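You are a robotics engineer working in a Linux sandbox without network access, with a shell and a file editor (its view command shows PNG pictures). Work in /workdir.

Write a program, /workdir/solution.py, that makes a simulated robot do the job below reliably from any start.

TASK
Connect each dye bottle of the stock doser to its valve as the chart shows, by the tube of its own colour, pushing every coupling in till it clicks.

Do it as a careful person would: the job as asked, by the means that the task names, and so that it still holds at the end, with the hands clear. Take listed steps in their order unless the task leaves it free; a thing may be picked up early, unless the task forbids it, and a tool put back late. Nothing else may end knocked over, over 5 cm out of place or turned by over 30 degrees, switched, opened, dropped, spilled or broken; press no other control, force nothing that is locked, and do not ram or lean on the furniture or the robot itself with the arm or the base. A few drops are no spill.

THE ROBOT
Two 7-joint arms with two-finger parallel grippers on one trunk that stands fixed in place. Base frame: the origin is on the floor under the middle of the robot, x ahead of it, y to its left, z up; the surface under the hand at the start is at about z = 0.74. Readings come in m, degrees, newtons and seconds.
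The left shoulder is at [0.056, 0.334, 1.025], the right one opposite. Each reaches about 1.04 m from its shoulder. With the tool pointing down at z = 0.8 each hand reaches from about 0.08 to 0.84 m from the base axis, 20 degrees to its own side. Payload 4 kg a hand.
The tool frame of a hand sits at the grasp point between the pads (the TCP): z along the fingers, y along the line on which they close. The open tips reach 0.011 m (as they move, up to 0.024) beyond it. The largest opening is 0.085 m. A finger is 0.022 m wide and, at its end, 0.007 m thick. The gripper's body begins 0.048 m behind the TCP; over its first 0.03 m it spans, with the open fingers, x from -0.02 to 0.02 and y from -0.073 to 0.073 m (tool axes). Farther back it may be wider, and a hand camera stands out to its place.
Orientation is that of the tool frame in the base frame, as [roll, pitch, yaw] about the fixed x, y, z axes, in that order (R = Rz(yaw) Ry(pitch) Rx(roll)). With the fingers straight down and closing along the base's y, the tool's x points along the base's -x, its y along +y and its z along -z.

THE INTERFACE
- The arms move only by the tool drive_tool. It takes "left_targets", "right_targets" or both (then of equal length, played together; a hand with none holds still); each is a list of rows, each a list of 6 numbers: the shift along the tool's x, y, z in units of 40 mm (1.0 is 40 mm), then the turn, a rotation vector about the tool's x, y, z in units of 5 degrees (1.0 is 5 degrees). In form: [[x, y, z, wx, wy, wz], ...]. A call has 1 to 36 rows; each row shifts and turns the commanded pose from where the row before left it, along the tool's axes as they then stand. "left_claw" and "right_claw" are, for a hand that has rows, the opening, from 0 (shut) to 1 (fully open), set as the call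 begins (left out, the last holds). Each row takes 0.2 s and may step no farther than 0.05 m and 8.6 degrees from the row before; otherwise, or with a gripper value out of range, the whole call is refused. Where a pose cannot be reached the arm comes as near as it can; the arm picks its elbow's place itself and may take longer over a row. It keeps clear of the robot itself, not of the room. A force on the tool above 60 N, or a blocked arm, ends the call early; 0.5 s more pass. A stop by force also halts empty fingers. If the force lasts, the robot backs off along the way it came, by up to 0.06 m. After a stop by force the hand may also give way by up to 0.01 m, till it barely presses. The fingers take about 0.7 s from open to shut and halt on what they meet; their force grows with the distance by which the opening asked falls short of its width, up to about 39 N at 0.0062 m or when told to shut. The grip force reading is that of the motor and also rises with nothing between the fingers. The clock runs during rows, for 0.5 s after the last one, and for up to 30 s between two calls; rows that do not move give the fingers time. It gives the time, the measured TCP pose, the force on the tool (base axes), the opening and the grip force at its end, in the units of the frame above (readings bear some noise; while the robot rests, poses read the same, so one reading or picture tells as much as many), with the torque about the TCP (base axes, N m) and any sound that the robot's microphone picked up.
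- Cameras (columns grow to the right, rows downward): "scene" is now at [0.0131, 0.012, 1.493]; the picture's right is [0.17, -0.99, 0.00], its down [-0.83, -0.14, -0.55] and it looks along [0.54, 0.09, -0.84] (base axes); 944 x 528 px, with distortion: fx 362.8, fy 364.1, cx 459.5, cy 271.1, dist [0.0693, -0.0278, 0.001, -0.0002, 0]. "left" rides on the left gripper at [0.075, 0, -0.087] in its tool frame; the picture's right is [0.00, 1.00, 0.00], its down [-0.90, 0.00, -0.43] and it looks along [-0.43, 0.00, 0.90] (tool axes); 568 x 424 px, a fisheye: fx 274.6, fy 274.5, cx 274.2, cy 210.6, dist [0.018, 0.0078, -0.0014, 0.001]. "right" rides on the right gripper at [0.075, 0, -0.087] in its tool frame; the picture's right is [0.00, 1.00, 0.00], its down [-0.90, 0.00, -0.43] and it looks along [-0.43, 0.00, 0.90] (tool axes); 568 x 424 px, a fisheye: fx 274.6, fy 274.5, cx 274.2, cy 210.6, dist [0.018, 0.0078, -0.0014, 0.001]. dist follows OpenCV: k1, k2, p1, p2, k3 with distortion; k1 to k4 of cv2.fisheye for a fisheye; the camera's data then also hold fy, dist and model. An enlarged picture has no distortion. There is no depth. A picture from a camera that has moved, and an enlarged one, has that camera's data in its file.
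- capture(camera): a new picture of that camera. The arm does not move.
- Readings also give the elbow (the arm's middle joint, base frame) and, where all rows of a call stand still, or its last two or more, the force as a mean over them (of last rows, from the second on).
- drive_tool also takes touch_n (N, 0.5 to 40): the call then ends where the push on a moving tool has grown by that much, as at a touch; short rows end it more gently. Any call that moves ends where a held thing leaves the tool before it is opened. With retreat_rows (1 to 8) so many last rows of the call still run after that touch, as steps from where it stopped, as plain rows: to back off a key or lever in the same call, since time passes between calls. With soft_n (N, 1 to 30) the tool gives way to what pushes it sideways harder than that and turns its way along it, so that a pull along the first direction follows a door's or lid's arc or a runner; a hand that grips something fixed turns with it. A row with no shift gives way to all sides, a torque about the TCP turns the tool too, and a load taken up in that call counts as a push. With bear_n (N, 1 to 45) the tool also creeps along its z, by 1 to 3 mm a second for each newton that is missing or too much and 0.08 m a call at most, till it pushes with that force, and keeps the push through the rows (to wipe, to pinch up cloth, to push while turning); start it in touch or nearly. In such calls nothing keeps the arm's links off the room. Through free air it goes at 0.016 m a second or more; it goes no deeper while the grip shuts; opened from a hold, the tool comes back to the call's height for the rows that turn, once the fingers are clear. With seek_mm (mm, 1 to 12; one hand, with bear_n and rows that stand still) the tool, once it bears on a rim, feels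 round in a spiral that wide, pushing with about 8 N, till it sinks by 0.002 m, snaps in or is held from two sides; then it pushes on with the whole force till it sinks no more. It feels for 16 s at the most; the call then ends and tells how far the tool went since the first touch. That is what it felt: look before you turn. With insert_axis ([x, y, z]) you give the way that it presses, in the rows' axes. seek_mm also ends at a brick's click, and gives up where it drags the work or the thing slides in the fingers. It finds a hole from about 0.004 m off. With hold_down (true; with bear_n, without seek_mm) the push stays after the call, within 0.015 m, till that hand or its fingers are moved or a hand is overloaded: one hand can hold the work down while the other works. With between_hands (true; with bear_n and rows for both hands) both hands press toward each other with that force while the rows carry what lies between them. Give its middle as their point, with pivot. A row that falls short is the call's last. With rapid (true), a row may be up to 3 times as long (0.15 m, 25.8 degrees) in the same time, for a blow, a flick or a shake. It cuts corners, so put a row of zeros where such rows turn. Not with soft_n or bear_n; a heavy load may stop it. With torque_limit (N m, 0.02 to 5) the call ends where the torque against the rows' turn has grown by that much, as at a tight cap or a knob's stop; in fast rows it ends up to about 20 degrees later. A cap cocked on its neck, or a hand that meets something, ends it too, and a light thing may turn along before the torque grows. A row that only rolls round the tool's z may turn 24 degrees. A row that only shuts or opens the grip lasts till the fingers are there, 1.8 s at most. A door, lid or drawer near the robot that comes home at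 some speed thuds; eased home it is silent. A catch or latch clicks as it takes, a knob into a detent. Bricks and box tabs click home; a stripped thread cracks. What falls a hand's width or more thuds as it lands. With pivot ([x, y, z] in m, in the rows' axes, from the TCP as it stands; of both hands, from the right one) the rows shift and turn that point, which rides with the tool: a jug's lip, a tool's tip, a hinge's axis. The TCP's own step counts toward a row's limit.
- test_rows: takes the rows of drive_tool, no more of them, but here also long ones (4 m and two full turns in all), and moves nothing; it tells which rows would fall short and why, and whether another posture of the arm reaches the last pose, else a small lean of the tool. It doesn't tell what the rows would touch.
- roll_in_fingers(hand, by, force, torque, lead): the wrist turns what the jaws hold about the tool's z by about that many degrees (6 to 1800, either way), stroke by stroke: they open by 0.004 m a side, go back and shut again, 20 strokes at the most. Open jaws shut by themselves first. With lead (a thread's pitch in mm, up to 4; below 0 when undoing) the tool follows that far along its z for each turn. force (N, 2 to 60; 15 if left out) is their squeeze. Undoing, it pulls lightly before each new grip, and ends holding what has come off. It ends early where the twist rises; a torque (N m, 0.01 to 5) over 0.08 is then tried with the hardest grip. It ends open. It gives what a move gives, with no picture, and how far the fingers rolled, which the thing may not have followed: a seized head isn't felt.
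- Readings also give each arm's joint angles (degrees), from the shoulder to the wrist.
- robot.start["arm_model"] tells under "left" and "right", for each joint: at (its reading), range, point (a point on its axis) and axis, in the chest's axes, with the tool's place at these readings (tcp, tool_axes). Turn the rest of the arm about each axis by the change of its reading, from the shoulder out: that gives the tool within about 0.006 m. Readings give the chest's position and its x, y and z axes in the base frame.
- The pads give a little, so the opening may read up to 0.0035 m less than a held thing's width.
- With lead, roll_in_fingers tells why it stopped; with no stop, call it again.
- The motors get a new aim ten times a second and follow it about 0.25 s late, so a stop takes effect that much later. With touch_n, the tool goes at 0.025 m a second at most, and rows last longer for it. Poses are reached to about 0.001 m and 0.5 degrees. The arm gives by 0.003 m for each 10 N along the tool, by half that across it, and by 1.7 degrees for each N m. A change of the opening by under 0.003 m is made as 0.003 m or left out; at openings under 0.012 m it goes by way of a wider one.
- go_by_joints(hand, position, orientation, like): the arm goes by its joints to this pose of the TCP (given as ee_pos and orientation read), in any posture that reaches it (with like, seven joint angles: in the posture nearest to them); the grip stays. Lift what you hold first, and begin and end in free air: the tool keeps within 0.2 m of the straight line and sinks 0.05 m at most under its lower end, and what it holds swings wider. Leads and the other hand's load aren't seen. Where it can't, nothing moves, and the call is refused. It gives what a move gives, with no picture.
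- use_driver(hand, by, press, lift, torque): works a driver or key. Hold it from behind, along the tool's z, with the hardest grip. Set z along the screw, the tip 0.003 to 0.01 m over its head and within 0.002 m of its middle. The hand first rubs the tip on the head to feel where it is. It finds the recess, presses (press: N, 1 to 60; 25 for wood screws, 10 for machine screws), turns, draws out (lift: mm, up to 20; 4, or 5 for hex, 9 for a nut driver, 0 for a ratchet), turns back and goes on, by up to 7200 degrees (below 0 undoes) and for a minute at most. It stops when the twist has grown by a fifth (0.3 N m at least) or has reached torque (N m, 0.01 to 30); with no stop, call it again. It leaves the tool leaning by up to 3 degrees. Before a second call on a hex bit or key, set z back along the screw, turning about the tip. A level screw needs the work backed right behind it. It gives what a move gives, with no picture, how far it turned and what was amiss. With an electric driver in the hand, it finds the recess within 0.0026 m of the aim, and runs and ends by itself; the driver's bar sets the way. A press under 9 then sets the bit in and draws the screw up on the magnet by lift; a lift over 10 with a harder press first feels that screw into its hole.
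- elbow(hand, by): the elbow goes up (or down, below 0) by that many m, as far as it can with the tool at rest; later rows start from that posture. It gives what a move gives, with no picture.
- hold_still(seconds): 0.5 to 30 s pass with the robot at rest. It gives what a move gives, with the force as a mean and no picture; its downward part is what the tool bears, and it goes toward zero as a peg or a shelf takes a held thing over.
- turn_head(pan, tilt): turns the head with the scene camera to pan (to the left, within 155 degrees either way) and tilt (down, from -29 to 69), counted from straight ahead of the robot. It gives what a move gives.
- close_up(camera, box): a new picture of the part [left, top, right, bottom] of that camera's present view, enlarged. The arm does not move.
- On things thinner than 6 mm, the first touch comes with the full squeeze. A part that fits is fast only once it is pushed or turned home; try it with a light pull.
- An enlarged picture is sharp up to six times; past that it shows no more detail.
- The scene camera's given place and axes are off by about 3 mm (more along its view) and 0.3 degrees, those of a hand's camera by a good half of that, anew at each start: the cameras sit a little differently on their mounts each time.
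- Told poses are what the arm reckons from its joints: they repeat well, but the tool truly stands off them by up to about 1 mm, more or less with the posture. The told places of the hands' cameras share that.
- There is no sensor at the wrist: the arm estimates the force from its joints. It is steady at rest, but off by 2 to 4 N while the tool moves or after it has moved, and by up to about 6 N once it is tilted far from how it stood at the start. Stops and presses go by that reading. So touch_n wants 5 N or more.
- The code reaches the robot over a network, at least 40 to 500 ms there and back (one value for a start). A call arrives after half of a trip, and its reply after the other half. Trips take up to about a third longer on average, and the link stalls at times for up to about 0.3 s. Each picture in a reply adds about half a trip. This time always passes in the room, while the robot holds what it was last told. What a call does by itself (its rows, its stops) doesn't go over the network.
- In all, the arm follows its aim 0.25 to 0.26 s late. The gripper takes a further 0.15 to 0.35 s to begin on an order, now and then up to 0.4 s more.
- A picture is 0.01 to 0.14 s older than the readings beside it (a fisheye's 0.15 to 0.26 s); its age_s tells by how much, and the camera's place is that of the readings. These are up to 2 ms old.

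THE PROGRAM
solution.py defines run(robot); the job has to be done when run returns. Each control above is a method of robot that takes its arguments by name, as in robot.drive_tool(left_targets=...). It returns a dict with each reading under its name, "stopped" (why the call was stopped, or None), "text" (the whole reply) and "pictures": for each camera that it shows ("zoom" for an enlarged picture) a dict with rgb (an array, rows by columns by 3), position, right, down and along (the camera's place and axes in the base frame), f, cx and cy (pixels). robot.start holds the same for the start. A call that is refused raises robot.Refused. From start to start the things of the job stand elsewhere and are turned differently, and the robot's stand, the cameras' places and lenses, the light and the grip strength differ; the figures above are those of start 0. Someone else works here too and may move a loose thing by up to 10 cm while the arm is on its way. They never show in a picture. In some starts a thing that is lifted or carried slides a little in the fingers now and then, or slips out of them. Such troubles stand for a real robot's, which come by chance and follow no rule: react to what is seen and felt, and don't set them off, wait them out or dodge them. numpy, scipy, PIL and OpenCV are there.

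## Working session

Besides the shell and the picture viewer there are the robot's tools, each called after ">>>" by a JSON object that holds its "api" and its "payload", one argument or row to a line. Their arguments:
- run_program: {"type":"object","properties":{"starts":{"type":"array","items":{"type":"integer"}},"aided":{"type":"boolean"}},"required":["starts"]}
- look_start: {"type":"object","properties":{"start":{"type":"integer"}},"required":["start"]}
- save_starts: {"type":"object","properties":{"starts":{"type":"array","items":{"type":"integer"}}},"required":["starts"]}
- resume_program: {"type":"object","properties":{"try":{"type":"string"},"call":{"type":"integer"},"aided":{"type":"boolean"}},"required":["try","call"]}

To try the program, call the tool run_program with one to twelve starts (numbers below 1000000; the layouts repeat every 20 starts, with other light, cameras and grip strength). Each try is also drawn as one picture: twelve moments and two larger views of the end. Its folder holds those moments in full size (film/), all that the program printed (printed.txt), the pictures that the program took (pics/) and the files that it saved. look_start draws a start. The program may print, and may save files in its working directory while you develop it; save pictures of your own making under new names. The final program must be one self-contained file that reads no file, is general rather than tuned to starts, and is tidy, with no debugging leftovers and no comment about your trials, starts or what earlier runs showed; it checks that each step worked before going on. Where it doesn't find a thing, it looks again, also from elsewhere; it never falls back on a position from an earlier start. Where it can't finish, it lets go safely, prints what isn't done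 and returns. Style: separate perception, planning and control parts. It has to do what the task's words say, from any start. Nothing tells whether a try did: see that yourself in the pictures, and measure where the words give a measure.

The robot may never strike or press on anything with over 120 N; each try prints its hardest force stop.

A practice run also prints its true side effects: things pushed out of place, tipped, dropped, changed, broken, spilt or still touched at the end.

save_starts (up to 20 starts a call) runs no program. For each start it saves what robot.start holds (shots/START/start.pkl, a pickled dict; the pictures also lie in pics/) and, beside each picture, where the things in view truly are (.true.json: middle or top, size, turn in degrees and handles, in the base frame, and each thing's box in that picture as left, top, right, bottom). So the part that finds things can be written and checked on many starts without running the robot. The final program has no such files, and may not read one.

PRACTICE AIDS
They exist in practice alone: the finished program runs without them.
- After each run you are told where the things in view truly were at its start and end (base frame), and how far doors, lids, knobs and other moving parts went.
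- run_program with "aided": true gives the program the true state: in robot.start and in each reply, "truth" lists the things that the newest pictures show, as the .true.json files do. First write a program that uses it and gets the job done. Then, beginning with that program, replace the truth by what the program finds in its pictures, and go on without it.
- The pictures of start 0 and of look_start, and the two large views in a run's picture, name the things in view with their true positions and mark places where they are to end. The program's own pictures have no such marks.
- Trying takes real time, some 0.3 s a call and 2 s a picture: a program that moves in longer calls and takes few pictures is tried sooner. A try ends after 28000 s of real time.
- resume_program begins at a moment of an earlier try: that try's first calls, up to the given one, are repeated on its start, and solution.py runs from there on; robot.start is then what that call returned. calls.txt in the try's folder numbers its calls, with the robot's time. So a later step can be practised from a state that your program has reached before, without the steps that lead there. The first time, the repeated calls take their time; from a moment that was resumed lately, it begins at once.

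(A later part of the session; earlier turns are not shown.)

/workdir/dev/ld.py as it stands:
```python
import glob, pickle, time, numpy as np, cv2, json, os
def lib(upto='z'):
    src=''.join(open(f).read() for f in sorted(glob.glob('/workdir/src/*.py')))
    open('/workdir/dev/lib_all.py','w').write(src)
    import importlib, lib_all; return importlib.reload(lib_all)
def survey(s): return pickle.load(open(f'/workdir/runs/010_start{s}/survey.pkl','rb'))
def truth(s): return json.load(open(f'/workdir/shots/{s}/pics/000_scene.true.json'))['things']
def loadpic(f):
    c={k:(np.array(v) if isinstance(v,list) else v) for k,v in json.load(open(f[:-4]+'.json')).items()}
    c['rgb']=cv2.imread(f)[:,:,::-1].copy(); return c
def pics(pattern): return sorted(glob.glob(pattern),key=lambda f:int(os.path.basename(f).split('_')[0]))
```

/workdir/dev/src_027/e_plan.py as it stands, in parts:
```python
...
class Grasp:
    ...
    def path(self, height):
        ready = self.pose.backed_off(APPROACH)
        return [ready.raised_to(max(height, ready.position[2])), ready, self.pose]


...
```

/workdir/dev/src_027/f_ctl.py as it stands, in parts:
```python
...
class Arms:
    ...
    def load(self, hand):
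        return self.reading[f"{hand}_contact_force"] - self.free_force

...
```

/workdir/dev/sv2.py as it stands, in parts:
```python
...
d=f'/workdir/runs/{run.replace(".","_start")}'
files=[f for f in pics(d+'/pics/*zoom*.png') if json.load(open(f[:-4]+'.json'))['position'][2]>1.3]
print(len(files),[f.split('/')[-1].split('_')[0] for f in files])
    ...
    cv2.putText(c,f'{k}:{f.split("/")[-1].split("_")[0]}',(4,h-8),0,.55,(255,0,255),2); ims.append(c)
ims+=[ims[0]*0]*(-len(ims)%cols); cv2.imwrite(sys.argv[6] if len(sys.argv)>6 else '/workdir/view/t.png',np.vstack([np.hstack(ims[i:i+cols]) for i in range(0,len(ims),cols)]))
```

View /workdir/view/a.png

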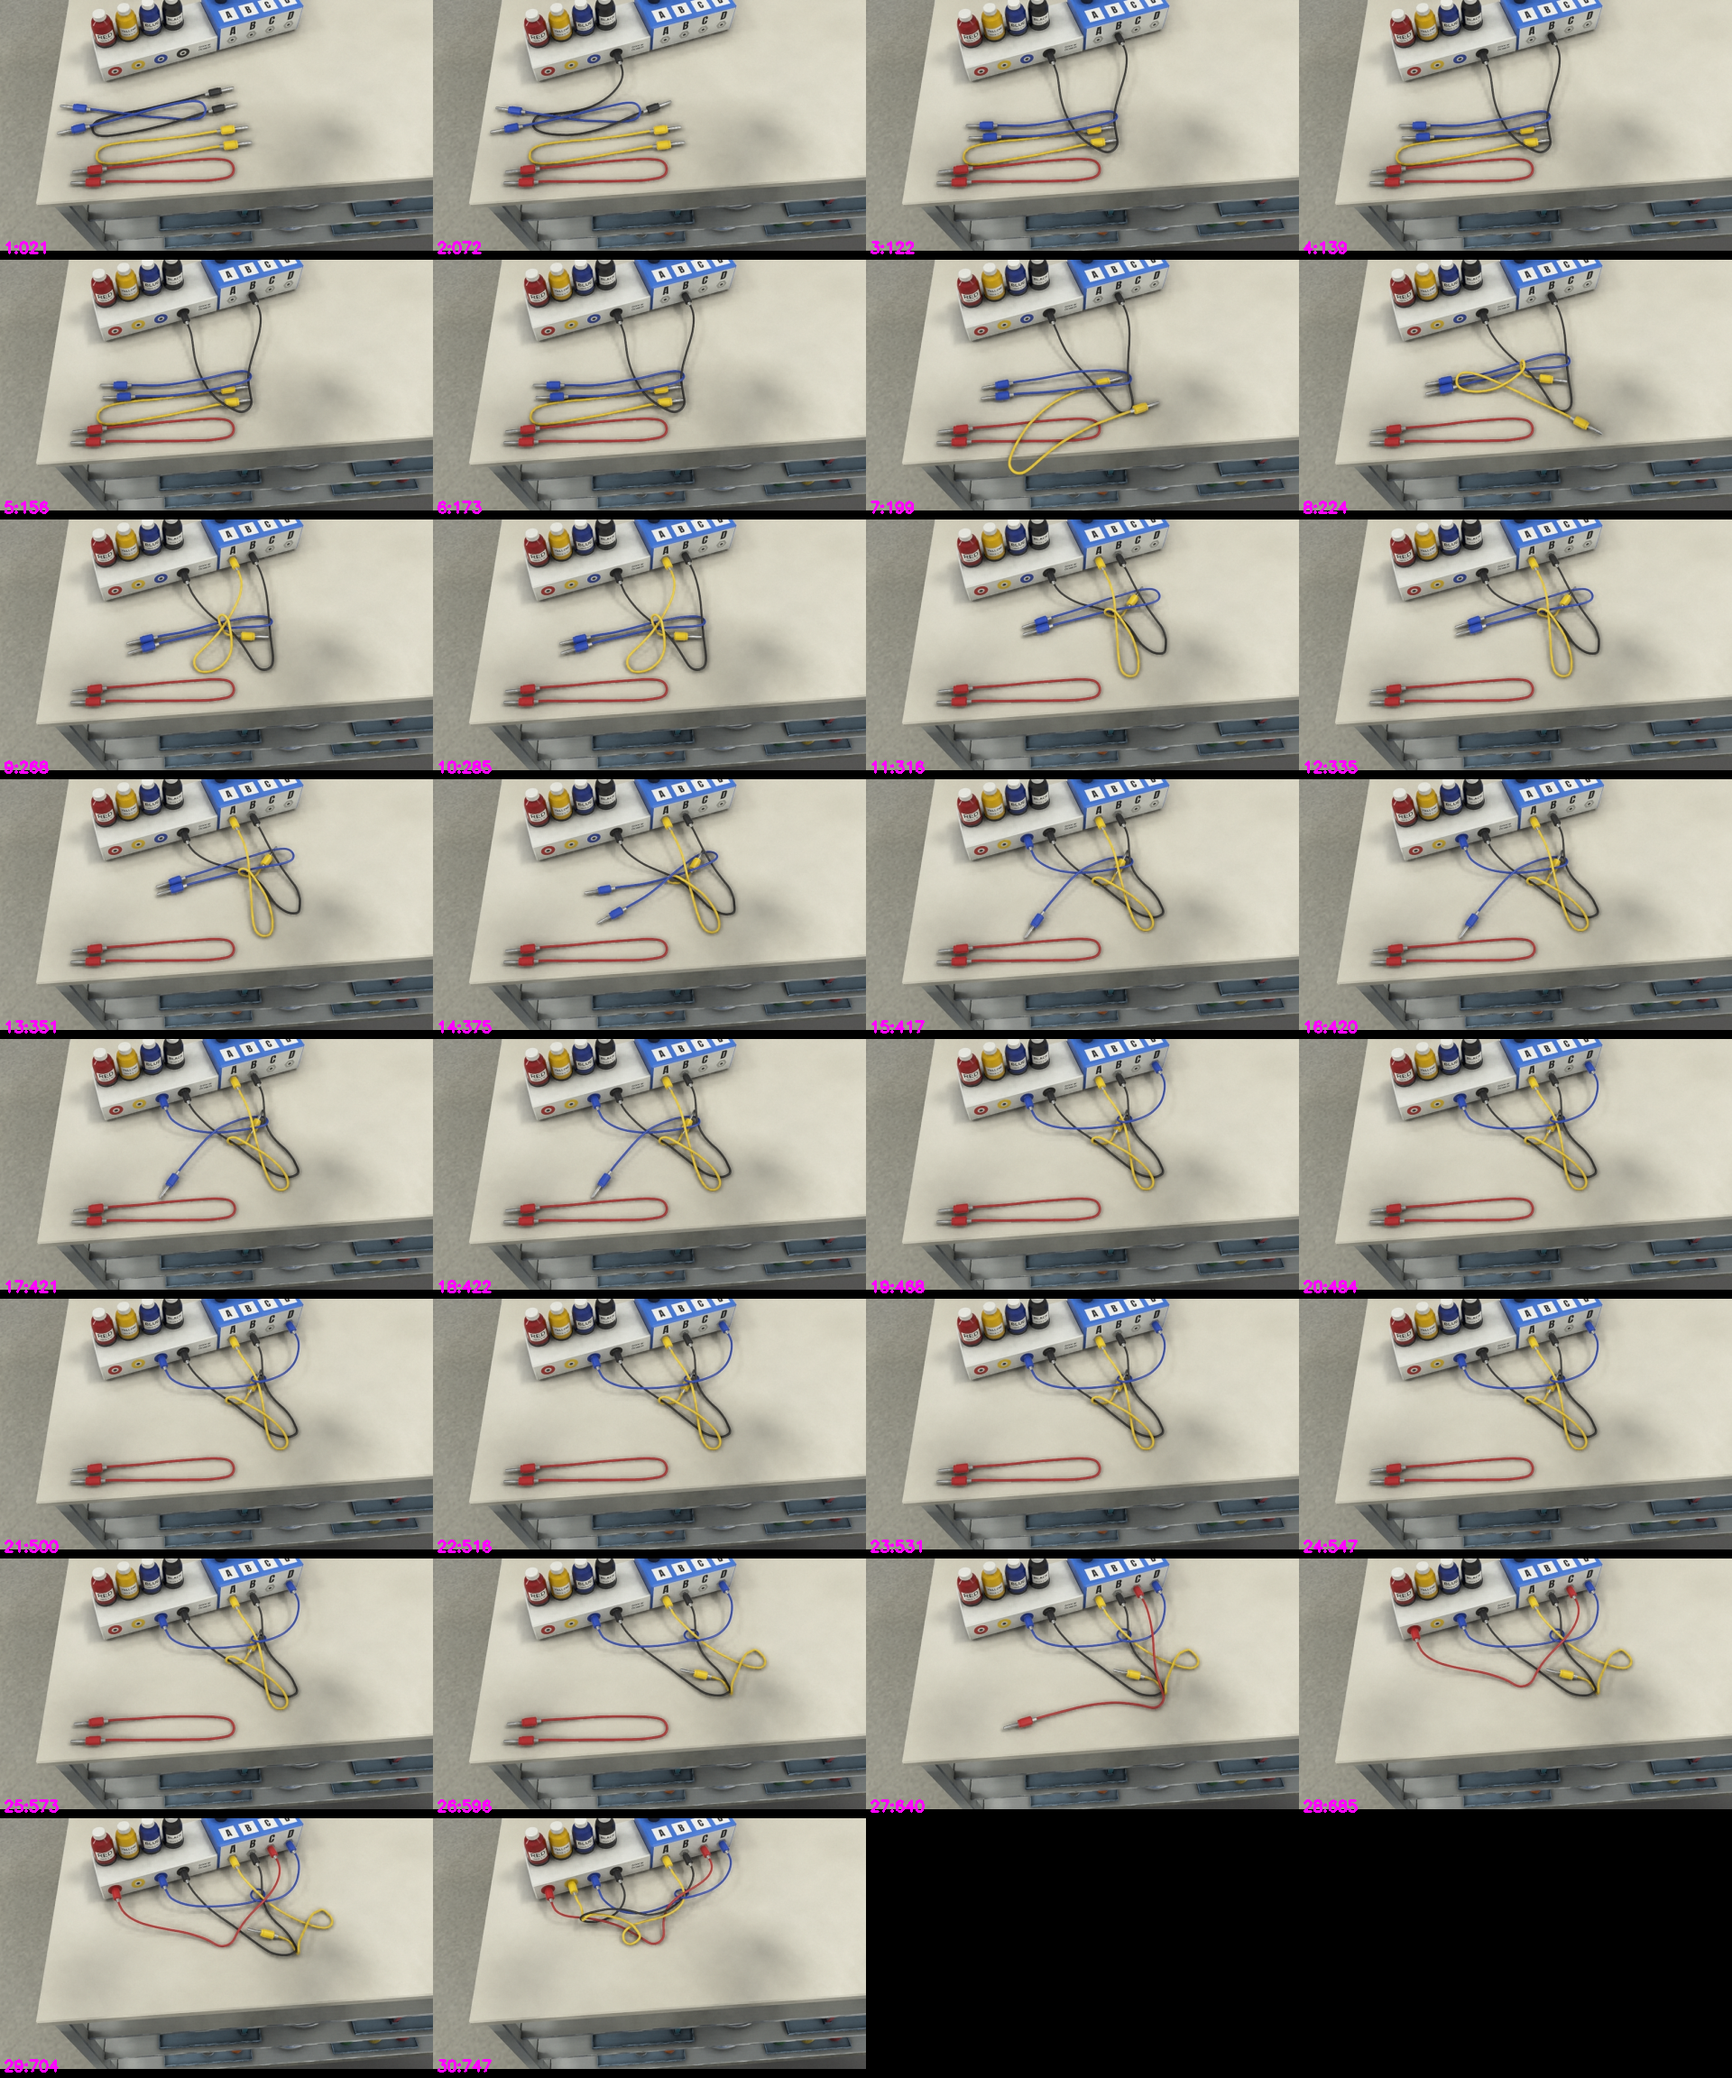

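View /workdir/view/b.png

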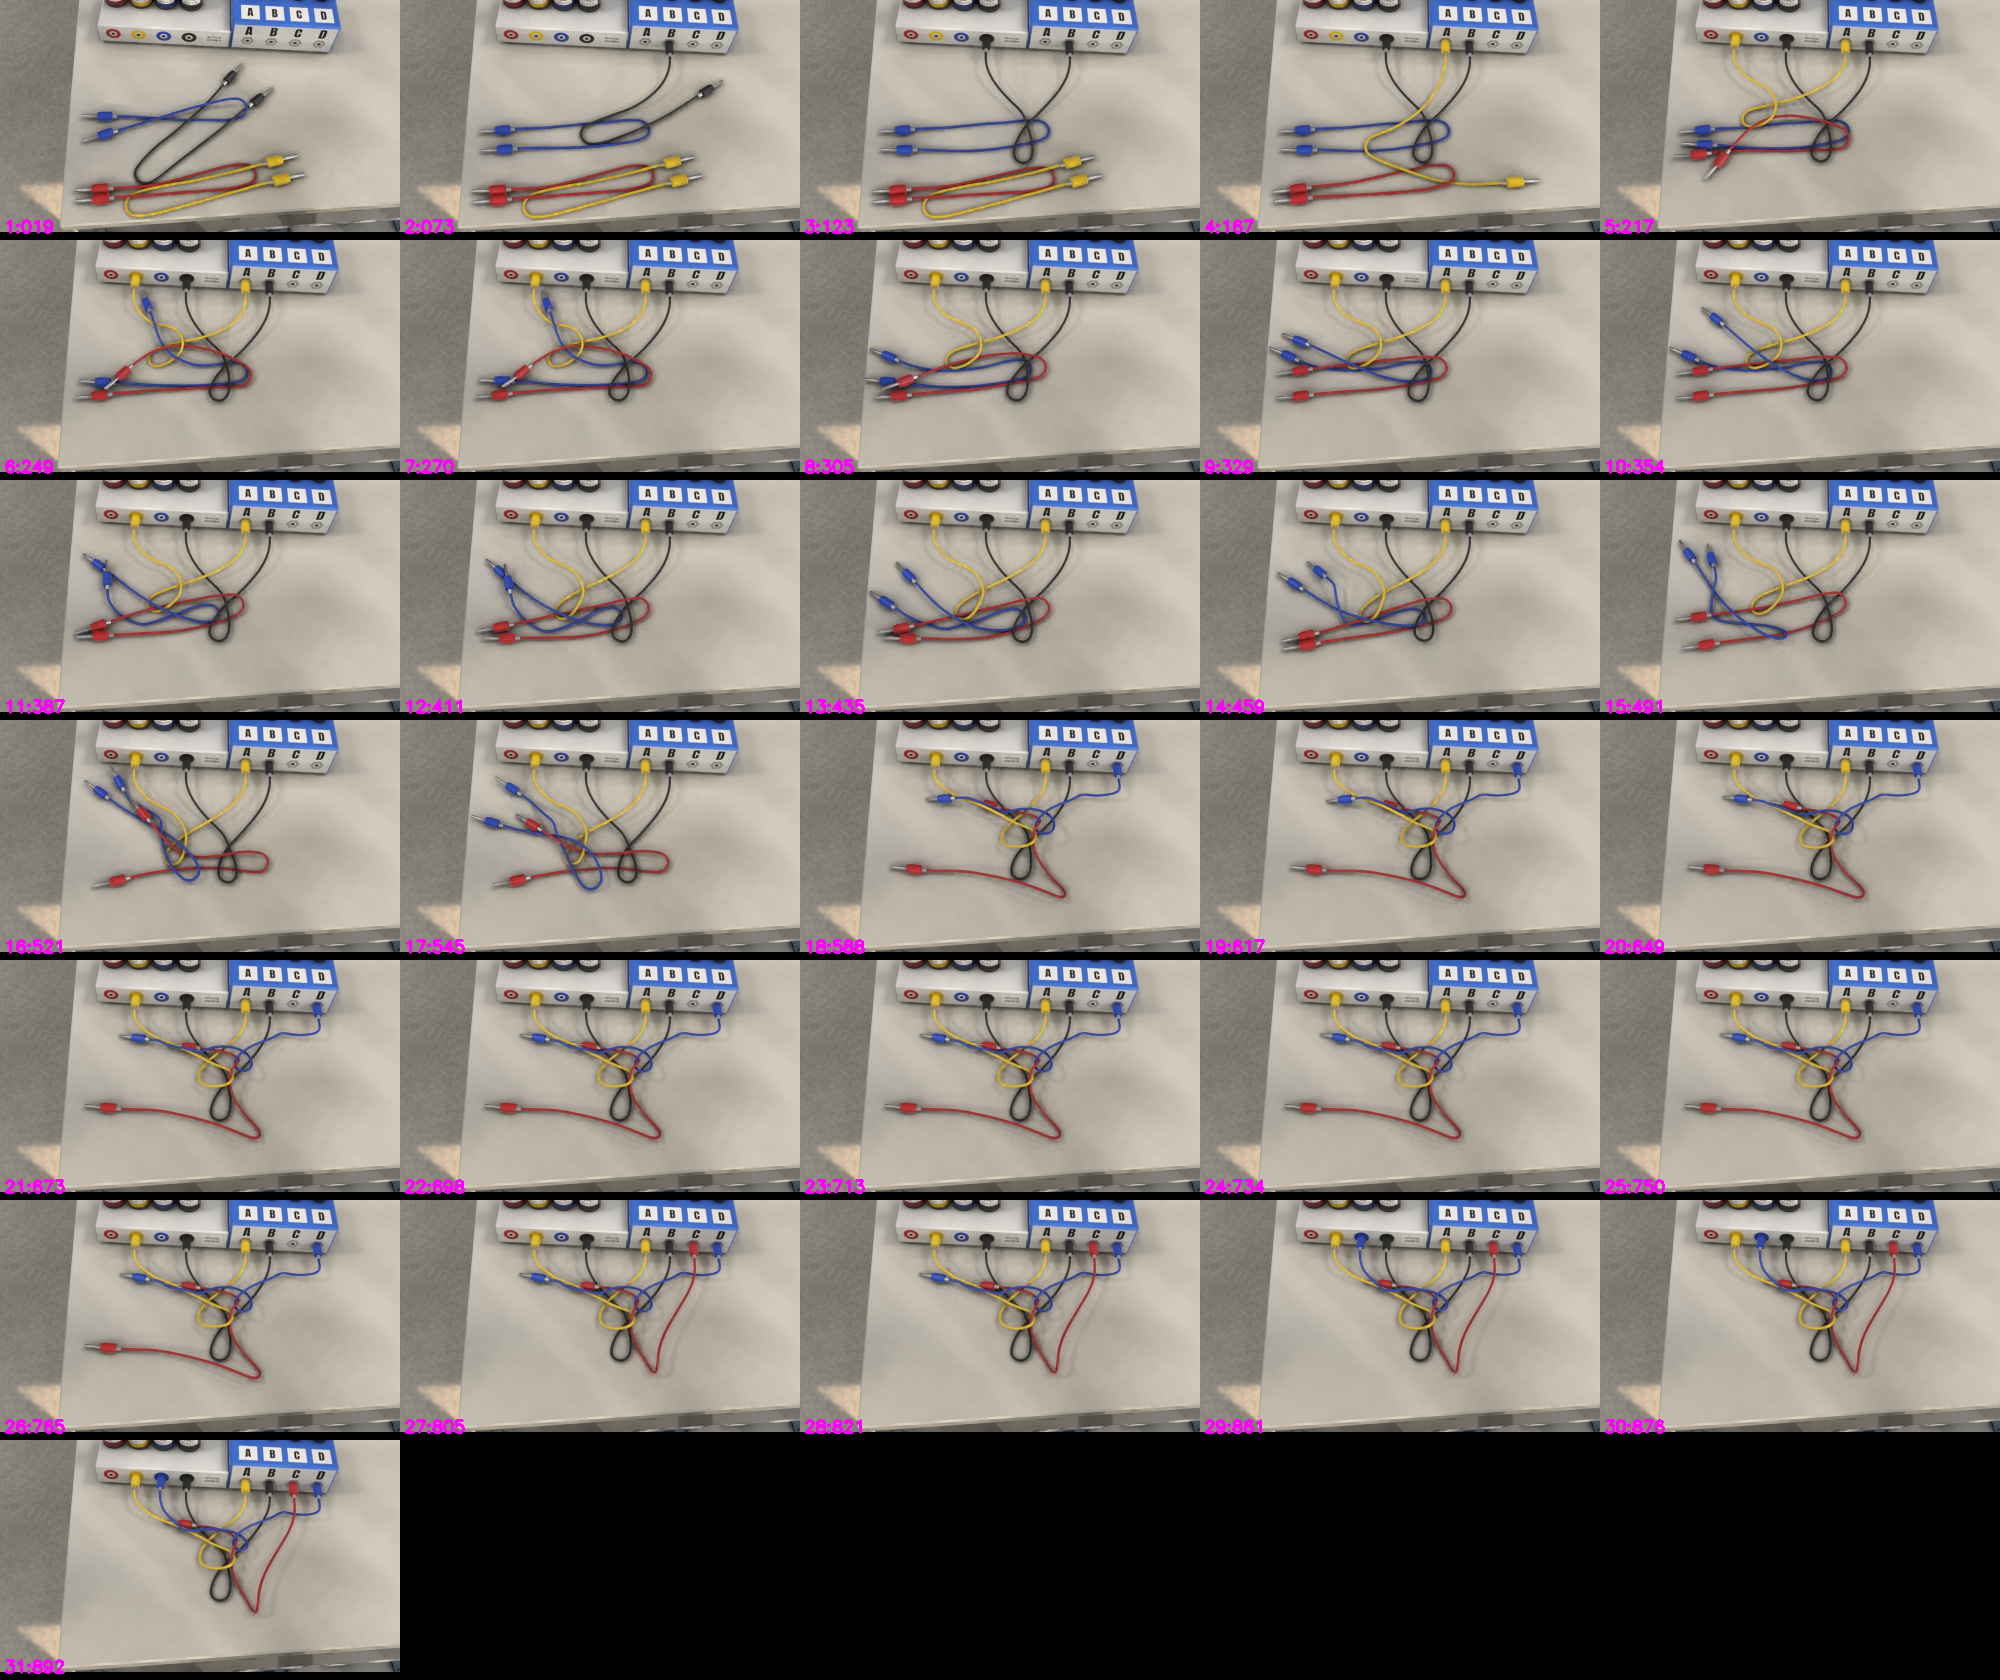

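View /workdir/view/c.png

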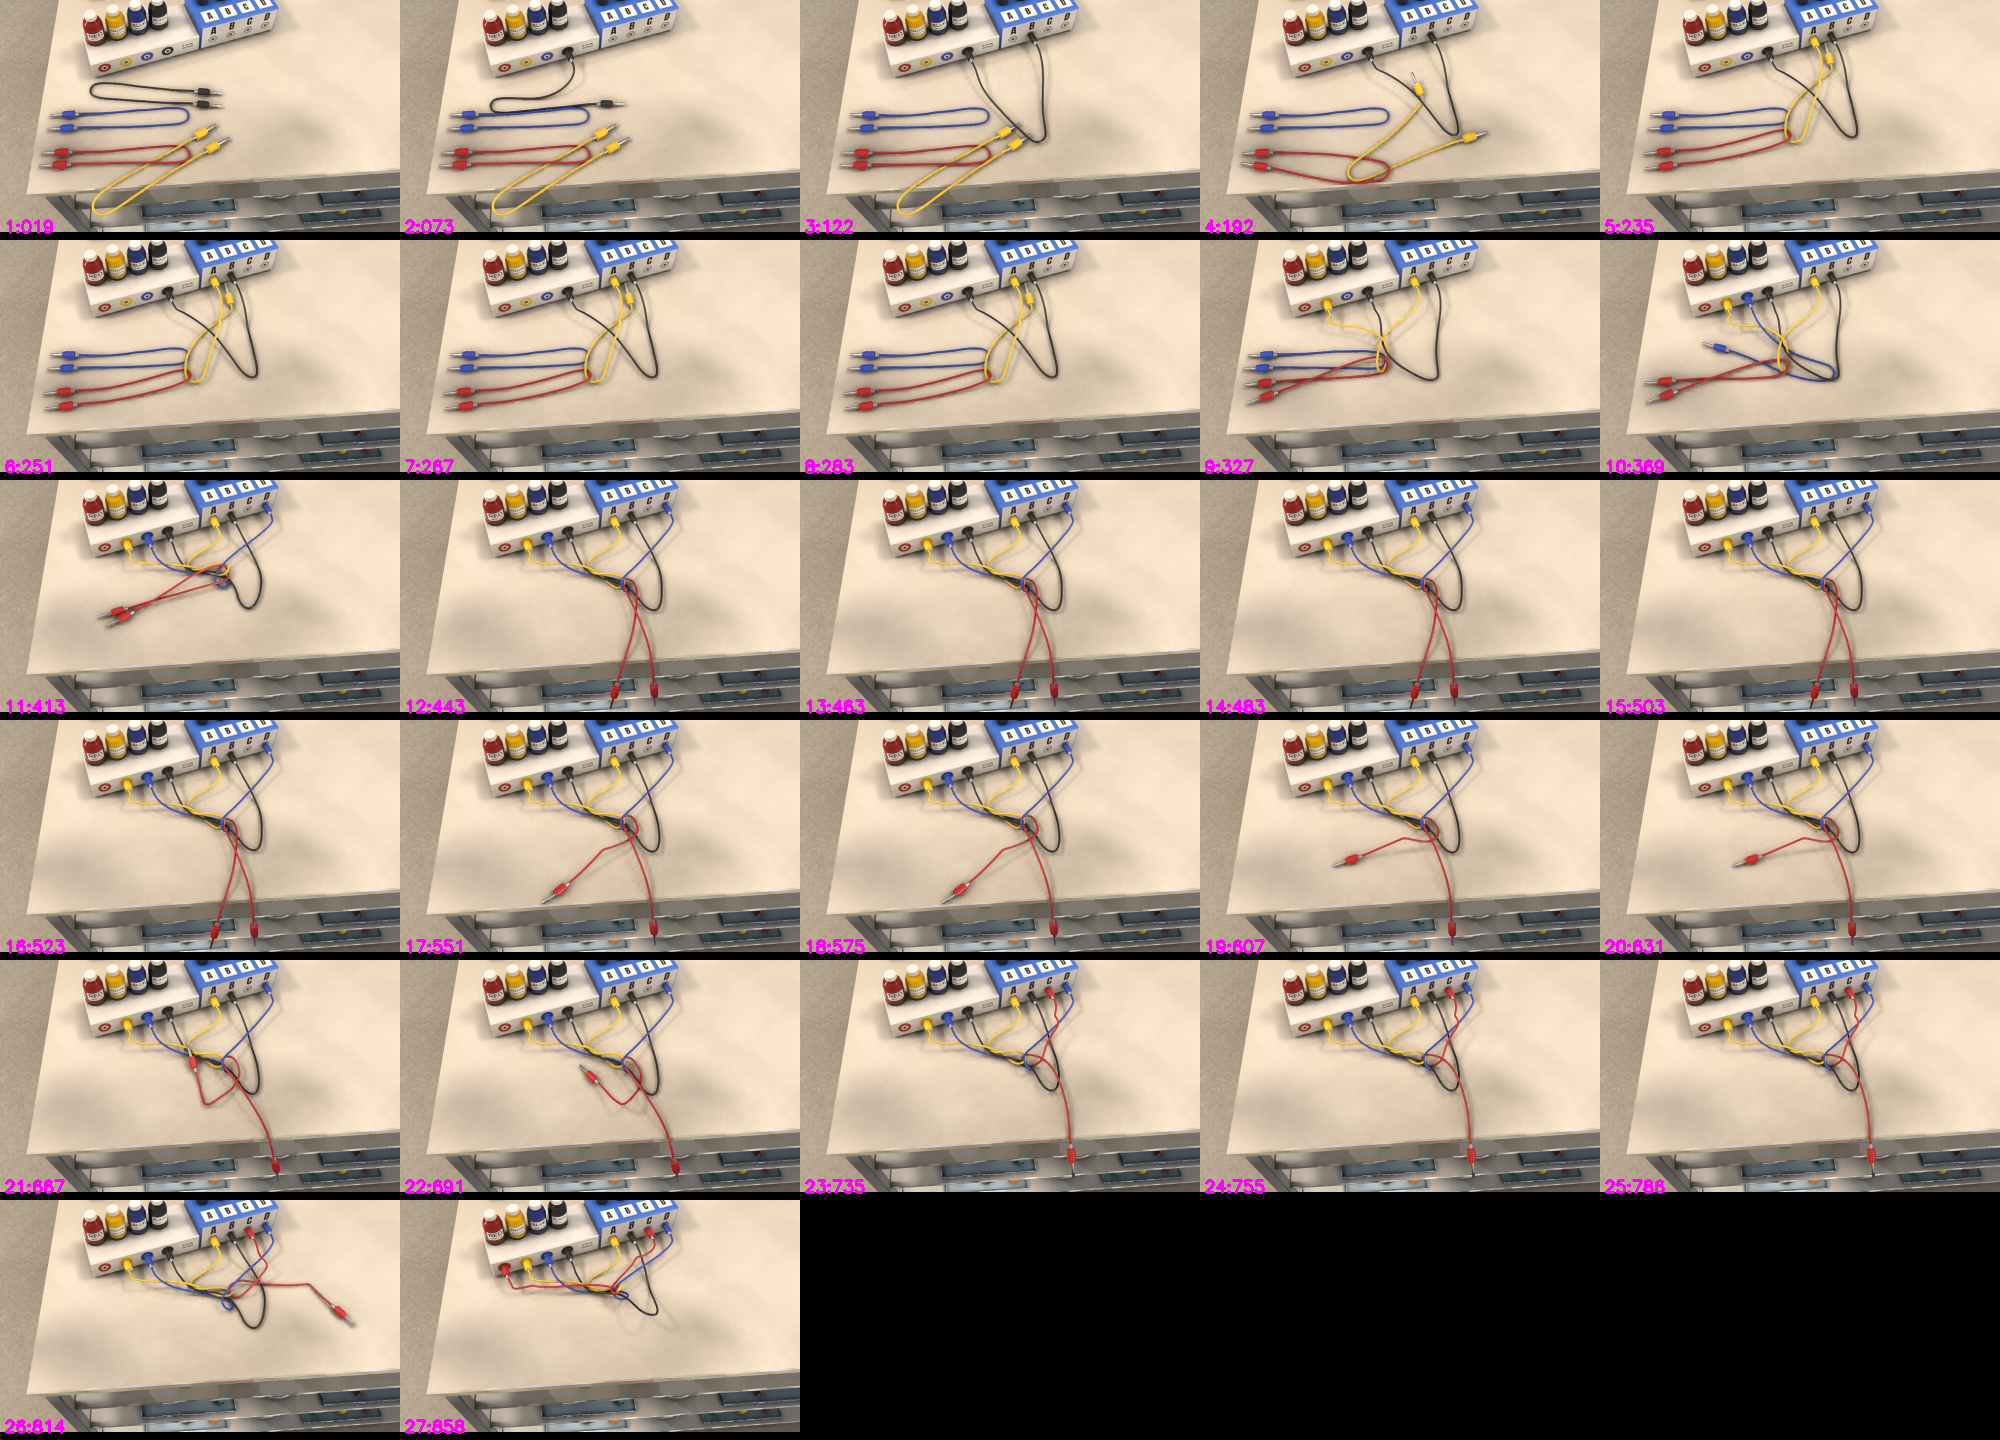

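```bash
cd /workdir; sed -n 195,470p runs/028_start110/calls.txt | awk '{printf "%s:%s:%s ", $1,$2,substr($4,1,4)} $4=="close_up"{print ""}'
```

```text
195:409.7:capt 196:411.9:test 197:413.9:driv 198:415.1:driv 199:417.3:driv 200:419.0:driv 201:428.2:driv 202:430.7:driv 203:432.1:hold 204:432.4:clos 
205:435.8:driv 206:437.8:driv 207:441.3:driv 208:447.0:driv 209:449.6:driv 210:451.3:driv 211:452.7:driv 212:476.7:driv 213:477.1:clos 
214:478.5:test 215:481.9:driv 216:483.2:driv 217:484.5:hold 218:484.9:capt 219:487.3:driv 220:488.7:hold 221:489.1:capt 222:491.6:driv 223:492.9:hold 224:493.3:capt 225:496.0:test 226:497.7:driv 227:499.6:driv 228:501.9:driv 229:503.8:driv 230:505.4:driv 231:506.9:driv 232:526.3:driv 233:526.7:clos 
234:528.4:test 235:532.6:driv 236:534.8:driv 237:536.2:hold 238:536.5:capt 239:538.2:driv 240:539.6:hold 241:540.0:capt 242:541.9:driv 243:543.2:hold 244:543.6:capt 245:545.9:test 246:548.0:driv 247:549.0:driv 248:551.3:driv 249:553.0:driv 250:559.5:driv 251:560.9:hold 252:561.2:clos 
253:564.5:driv 254:566.4:driv 255:583.9:driv 256:589.5:driv 257:591.8:driv 258:593.0:test 259:601.2:driv 260:603.1:driv 261:604.8:driv 262:606.2:driv 263:628.4:driv 264:628.8:clos 
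265:630.8:test 266:633.8:driv 267:635.1:driv 268:636.4:hold 269:636.8:capt 270:638.5:driv 271:639.9:hold 272:640.2:capt 273:642.1:driv 274:643.4:hold 275:643.8:capt 276:645.9:test 277:647.6:driv 278:648.7:driv 279:650.9:driv 280:652.6:driv 281:653.7:test 282:663.3:driv 283:664.9:driv 284:666.6:driv 285:668.1:driv 286:688.3:driv 287:688.6:clos 
288:690.3:test 289:693.6:driv 290:694.8:driv 291:696.2:hold 292:696.5:capt 293:698.3:driv 294:699.6:hold 295:700.0:capt 296:701.8:driv 297:703.1:hold 298:703.5:capt 299:705.9:test 300:707.5:driv 301:708.6:driv 302:710.8:driv 303:712.7:driv 304:713.2:test 305:716.7:driv 306:718.4:driv 307:720.0:driv 308:721.5:driv 309:745.2:driv 310:745.6:clos 
311:747.2:test 312:750.1:driv 313:751.4:driv 314:752.8:hold 315:753.1:capt 316:755.0:driv 317:756.4:hold 318:756.7:capt 319:758.5:driv 320:759.8:hold 321:760.2:capt 322:762.6:test 323:764.2:driv 324:765.3:driv 325:767.6:driv 326:769.2:driv 327:780.6:driv 328:781.9:hold 329:782.3:clos 
330:785.6:driv 331:787.4:driv 332:790.7:driv 333:796.4:driv 334:799.9:driv 335:801.2:test 336:810.6:driv 337:812.4:driv 338:814.0:driv 339:815.5:driv 340:836.4:driv 341:836.8:clos 
342:838.3:test 343:841.2:driv 344:842.4:driv 345:843.8:hold 346:844.1:capt 347:845.9:driv 348:847.2:hold 349:847.6:capt 350:849.3:driv 351:850.7:hold 352:851.0:capt 353:852.8:test 354:854.4:driv 355:855.5:driv 356:857.8:driv 357:859.4:driv 358:860.4:test 359:864.8:driv 360:866.4:driv 361:868.5:driv 362:870.0:driv 363:892.5:driv 364:892.8:clos 
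365:894.3:test 366:897.1:driv 367:898.6:driv 368:899.9:hold 369:900.3:capt 370:902.0:driv 371:903.4:hold 372:903.7:capt 373:905.5:driv 374:906.8:hold 375:907.2:capt 376:909.1:test 377:910.8:driv 378:911.9:driv 379:914.1:driv 380:915.8:driv 381:917.2:test 382:921.3:driv 383:923.1:driv 384:925.0:driv 385:926.5:driv 386:948.7:driv 387:949.0:clos 
388:950.8:test 389:953.9:driv 390:955.1:driv 391:956.5:hold 392:956.8:capt 393:958.5:driv 394:959.9:hold 395:960.3:capt 396:962.0:driv 397:963.4:hold 398:963.7:capt 399:966.0:test 400:967.7:driv 401:968.8:driv 402:971.2:driv 403:972.8:driv 404:973.5:test 405:983.0:driv 406:984.6:driv 407:986.3:driv 408:987.8:driv 409:1011.9:driv 410:1012.3:clos 
411:1013.7:test 412:1016.9:driv 413:1018.2:driv 414:1019.6:hold 415:1019.9:capt 416:1021.6:driv 417:1023.0:hold 418:1023.4:capt 419:1025.1:driv 420:1026.4:hold 421:1026.8:capt 422:1028.4:test 423:1030.1:driv 424:1031.2:driv 425:1033.4:driv 426:1035.3:driv 427:1043.5:driv 428:1044.9:hold 429:1045.3:clos 
430:1048.5:driv 431:1050.5:driv 432:1055.1:driv 433:1060.7:driv 434:1063.8:driv 435:1065.0:test 436:1073.7:driv 437:1075.6:driv 438:1077.2:driv 439:1078.7:driv 440:1100.2:driv 441:1100.5:clos 
442:1102.1:test 443:1102.5:test 444:1102.8:test 445:1103.2:test 446:1103.5:test 447:1103.9:test 448:1104.3:test 449:1107.4:driv 450:1108.7:driv 451:1110.0:hold 452:1110.4:capt 453:1112.2:driv 454:1113.5:hold 455:1113.9:capt 456:1115.6:driv 457:1117.0:hold 458:1117.3:capt 459:1119.5:test 460:1121.7:driv 461:1122.7:driv 462:1125.0:driv 463:1126.8:driv 464:1128.0:test 465:1138.2:driv 466:1140.0:driv 467:1141.7:driv 468:1143.2:driv 469:1167.2:driv 470:1167.6:clos 
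```

```bash
cd /workdir/dev; cat t_h7.py; python - <<'E'
from ld import *
d='/workdir/runs/028_start110'
files=[f for f in pics(d+'/pics/*zoom*.png') if json.load(open(f[:-4]+'.json'))['position'][2]<1.3]
print([os.path.basename(f)[:3] for f in files])
ims=[]
for f in files[2:]:
    im=cv2.resize(cv2.imread(f),(400,400)); cv2.putText(im,os.path.basename(f)[:3],(4,20),0,.6,(255,0,255),2); ims.append(im)
ims+=[ims[0]*0]*(-len(ims)%4); cv2.imwrite('/workdir/view/t.png',np.vstack([np.hstack(ims[i:i+4]) for i in range(0,len(ims),4)]))
E
```

```text
from lk import *; L=lib(); import pickle
H=pickle.load(open('/tmp/holds2.pkl','rb')); E=[]; ims=[]
for k in H:
    k['pic'].rgb=np.float32(k['pic'].rgb)
    a,d=L.read_hold(k['pic'],k['pose'],k['hold'],k['colour']); E.append((a*1e3-k['ahead'],d-k['dip'],k['ahead'],k['dip']))
    if abs(d-k['dip'])>5.5 or abs(k['dip'])>7:
        print(k['tag'],k['colour'],f"true ahead {k['ahead']:.1f} dip {k['dip']:.0f} gz {k['gz']} read {a*1e3:.1f} {d:.1f}")
        if abs(d-k['dip'])>5.5:
            im=cv2.resize(np.uint8(k['pic'].rgb[:,:,::-1]),(380,380)); cv2.putText(im,k['tag'],(4,16),0,.55,(255,0,255),2); ims.append(im)
    k['pic'].rgb=None
E=np.array(E); print(E.mean(0),E.std(0)); tile(ims[:15],5)
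['011', '016', '043', '096', '145', '189', '239', '291', '373', '478', '565', '785', '840']
```

View /workdir/view/t.png

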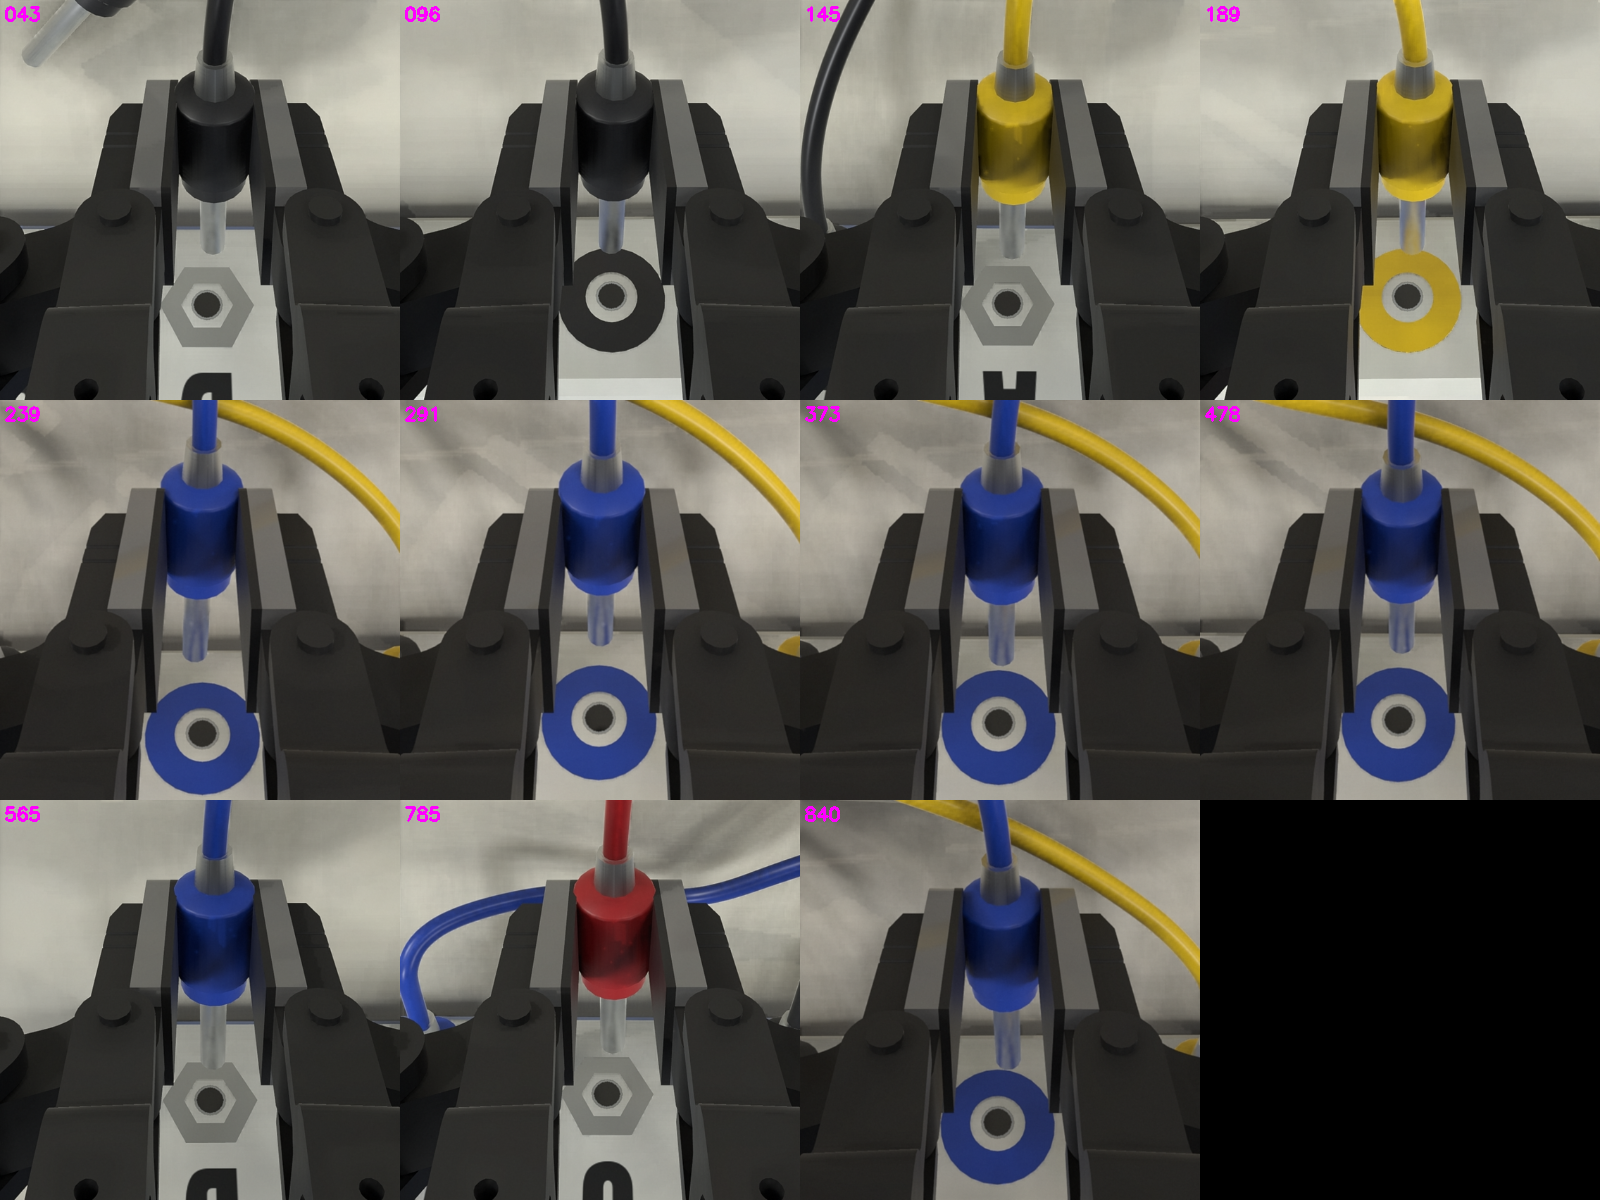

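```bash
cd /workdir/dev; cat ../runs/028_start110/pics/239_zoom.json; echo; cat ../runs/028_start110/pics/000_left.json; echo; cat lk.py; cat t_h6.py | head -40; ls -la /tmp/holds2.pkl
```

```text
{"position": [0.4174, 0.0143, 0.8709], "right": [0.142, 0.9898, -0.0006], "down": [0.8373, -0.1198, 0.5334], "along": [0.5279, -0.0763, -0.8458], "f": 855.8, "cx": 284.6, "cy": 35.6, "age_s": 0.169}
{"position": [0.3673, 0.1288, 1.1348], "right": [0.0024, 1.0, 0.0018], "down": [0.9024, -0.003, 0.4308], "along": [0.4308, 0.0006, -0.9024], "f": 274.6, "cx": 274.2, "cy": 210.6, "fy": 274.5, "dist": [0.018, 0.0078, -0.0014, 0.001], "model": "fisheye", "age_s": 0.182}
from ld import *; import re, sys
from scipy.spatial.transform import Rotation as R
def looks(L,pat,colour=None):
    for d in sorted(glob.glob(f'/workdir/runs/{pat}')):
        st,LOG=pickle.load(open(d+'/log.pkl','rb')); LOG=[x for x in LOG if isinstance(x[2],dict)]; N=open(d+'/notes.txt').read(); S=pickle.load(open(d+'/states.pkl','rb'))
        files=[f for f in sorted(glob.glob(d+'/pics/*.png')) if ('left' in f or 'right' in f) and '000_' not in f]
        pos=np.array([json.load(open(f[:-4]+'.json'))['position'] for f in files])
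        for l in N.split('\n'):
            m=re.match(r'#(\d+)-(\d+) look_closely\[(\w+) (\w+)\((.*?),s(.*?)\)',l)
            if not m or 'TROUBLE' in l or (colour and m[4]!=colour): continue
            a,b,hand=int(m[1]),int(m[2]),m[3]; x,y,z,h,dip=eval(m[5]); s=S[a]; ps=[]; T={}
            for i in range(a,b):
                if LOG[i][0]!='capture': continue
                q=LOG[i-1][2]; A=R.from_euler('xyz',q[hand+'_orientation'],degrees=True).as_matrix()
                meta=LOG[i][2]['pictures'][hand]; dd=np.linalg.norm(pos-np.array(meta['position']),axis=1)
                f=files[int(np.argmin(dd))]
                ps.append((f,A@s['offsets'][hand],np.array(q[hand+'_ee_pos'])+L.FINGERS@A.T))
                T.update({(t['name'],tuple(t['centre'])):t for t in LOG[i][2].get('truth',[]) if 'coupling' in t['name']})
            seen=(L.Coupling if float(m[6])>0 else L.Piece)(m[4],np.array([x,y,z]),float(h))
            yield dict(tag=d.split('/')[-1].replace('_start','.')+f'#{a}',hand=hand,doser=L.Doser(*s['doser']),plugged=s['plugged'],seen=seen,pics=ps,truth=list(T.values()))
def close(L,k):
    V=[L.TableView(L.Picture(loadpic(f),o),k['seen'].centre,0.115,0.0006,[g,*L.doser_blockers(k['doser'],())]) for f,o,g in k['pics']]
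    return L.CloseView(V,k['seen'].centre)
def tile(ims,n,path='/workdir/view/t.png'):
    ims=ims+[ims[0]*0]*(-len(ims)%n); cv2.imwrite(path,np.vstack([np.hstack(ims[i:i+n]) for i in range(0,len(ims),n)]))
def surveys(L,pat):
    for d in sorted(glob.glob(f'/workdir/runs/{pat}')):
        st,LOG=pickle.load(open(d+'/log.pkl','rb')); LOG=[x for x in LOG if isinstance(x[2],dict)]; S=pickle.load(open(d+'/states.pkl','rb'))
        files=[f for f in pics(d+'/pics/*zoom*.png')]
        calls=[i for i,x in enumerate(LOG) if x[0]=='close_up']
        if len(files)!=len(calls): print(d,'MISMATCH',len(files),len(calls)); continue
        F=dict(zip(calls,files)); seen=set()
        for n,s in sorted(S.items()):
            i=max(i for i in calls if i<n and LOG[i][1]['camera']=='scene')
            if i in seen: continue
            seen.add(i); T=[t for t in LOG[i][2].get('truth',[]) if 'coupling' in t['name']]
            yield dict(tag=d.split('/')[-1].replace('_start','.')+f'#{n}',doser=L.Doser(*s['doser']),plugged=s['plugged'],file=F[i],off=s['offsets']['scene'],truth=T,table=L.Table(s['table'].reshape(-1,2).min(0),s['table'].reshape(-1,2).max(0)))
def view(L,k): return L.table_view(L.Picture(loadpic(k['file']),k['off']),k['doser'],k['plugged'],[],k['table'])
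def holds(L,pat):
    for d in sorted(glob.glob(f'/workdir/runs/{pat}')):
        st,LOG=pickle.load(open(d+'/log.pkl','rb')); LOG=[x for x in LOG if isinstance(x[2],dict)]
        files=pics(d+'/pics/*zoom*.png'); calls=[i for i,x in enumerate(LOG) if x[0]=='close_up']
        if len(files)!=len(calls): print(d,'MISMATCH',len(files),len(calls)); continue
        F=dict(zip(calls,files))
        for l in open(d+'/notes.txt'):
            m=re.search(r'#(\d+)-(\d+) check_hold\[(\w+) H\((.*?)\) (\w+)\].*geo err\((.*?)\) new',l)
            if not m: continue
            i=int(m[2])-1; h=m[3]; q=LOG[i-1][2]; A=R.from_euler('xyz',q[h+'_orientation'],degrees=True).as_matrix()
            hd=L.heading_of(A[:,1])-90; lean,roll=np.degrees(np.arcsin([A[:,2]@L.unit(hd),A[2,1]]))
            P=L.Pose(np.array(q[h+'_ee_pos']),hd,lean,roll); x,z,ln=eval(m[4]); g=[float(re.sub('[a-z]','',x)) for x in m[6].split(',')]
            pic=L.Picture(loadpic(F[i])); pic.position=pic.position+L.camera_aside(pic,P)*P.axes[:,1]
            yield dict(tag=d.split('/')[-1].replace('_start','.')+f'#{i}',pic=pic,pose=P,hold=L.Hold(np.array([x,0,z])/1e3,ln),colour=m[5],ahead=-g[0],dip=90-g[3]-g[4],gz=g[2],hand=h)
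from lk import *; L=lib(); import pickle
H=[]
for pat in ('018_*','020_*','021_*','025_*','026_*','027_*'):
    for k in holds(L,pat):
        k['pic'].rgb=np.uint8(k['pic'].rgb); H.append(k)
pickle.dump(H,open('/tmp/holds2.pkl','wb')); print(len(H))
-rw-r--r-- 1 agent agent 566644832 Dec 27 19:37 /tmp/holds2.pkl
```

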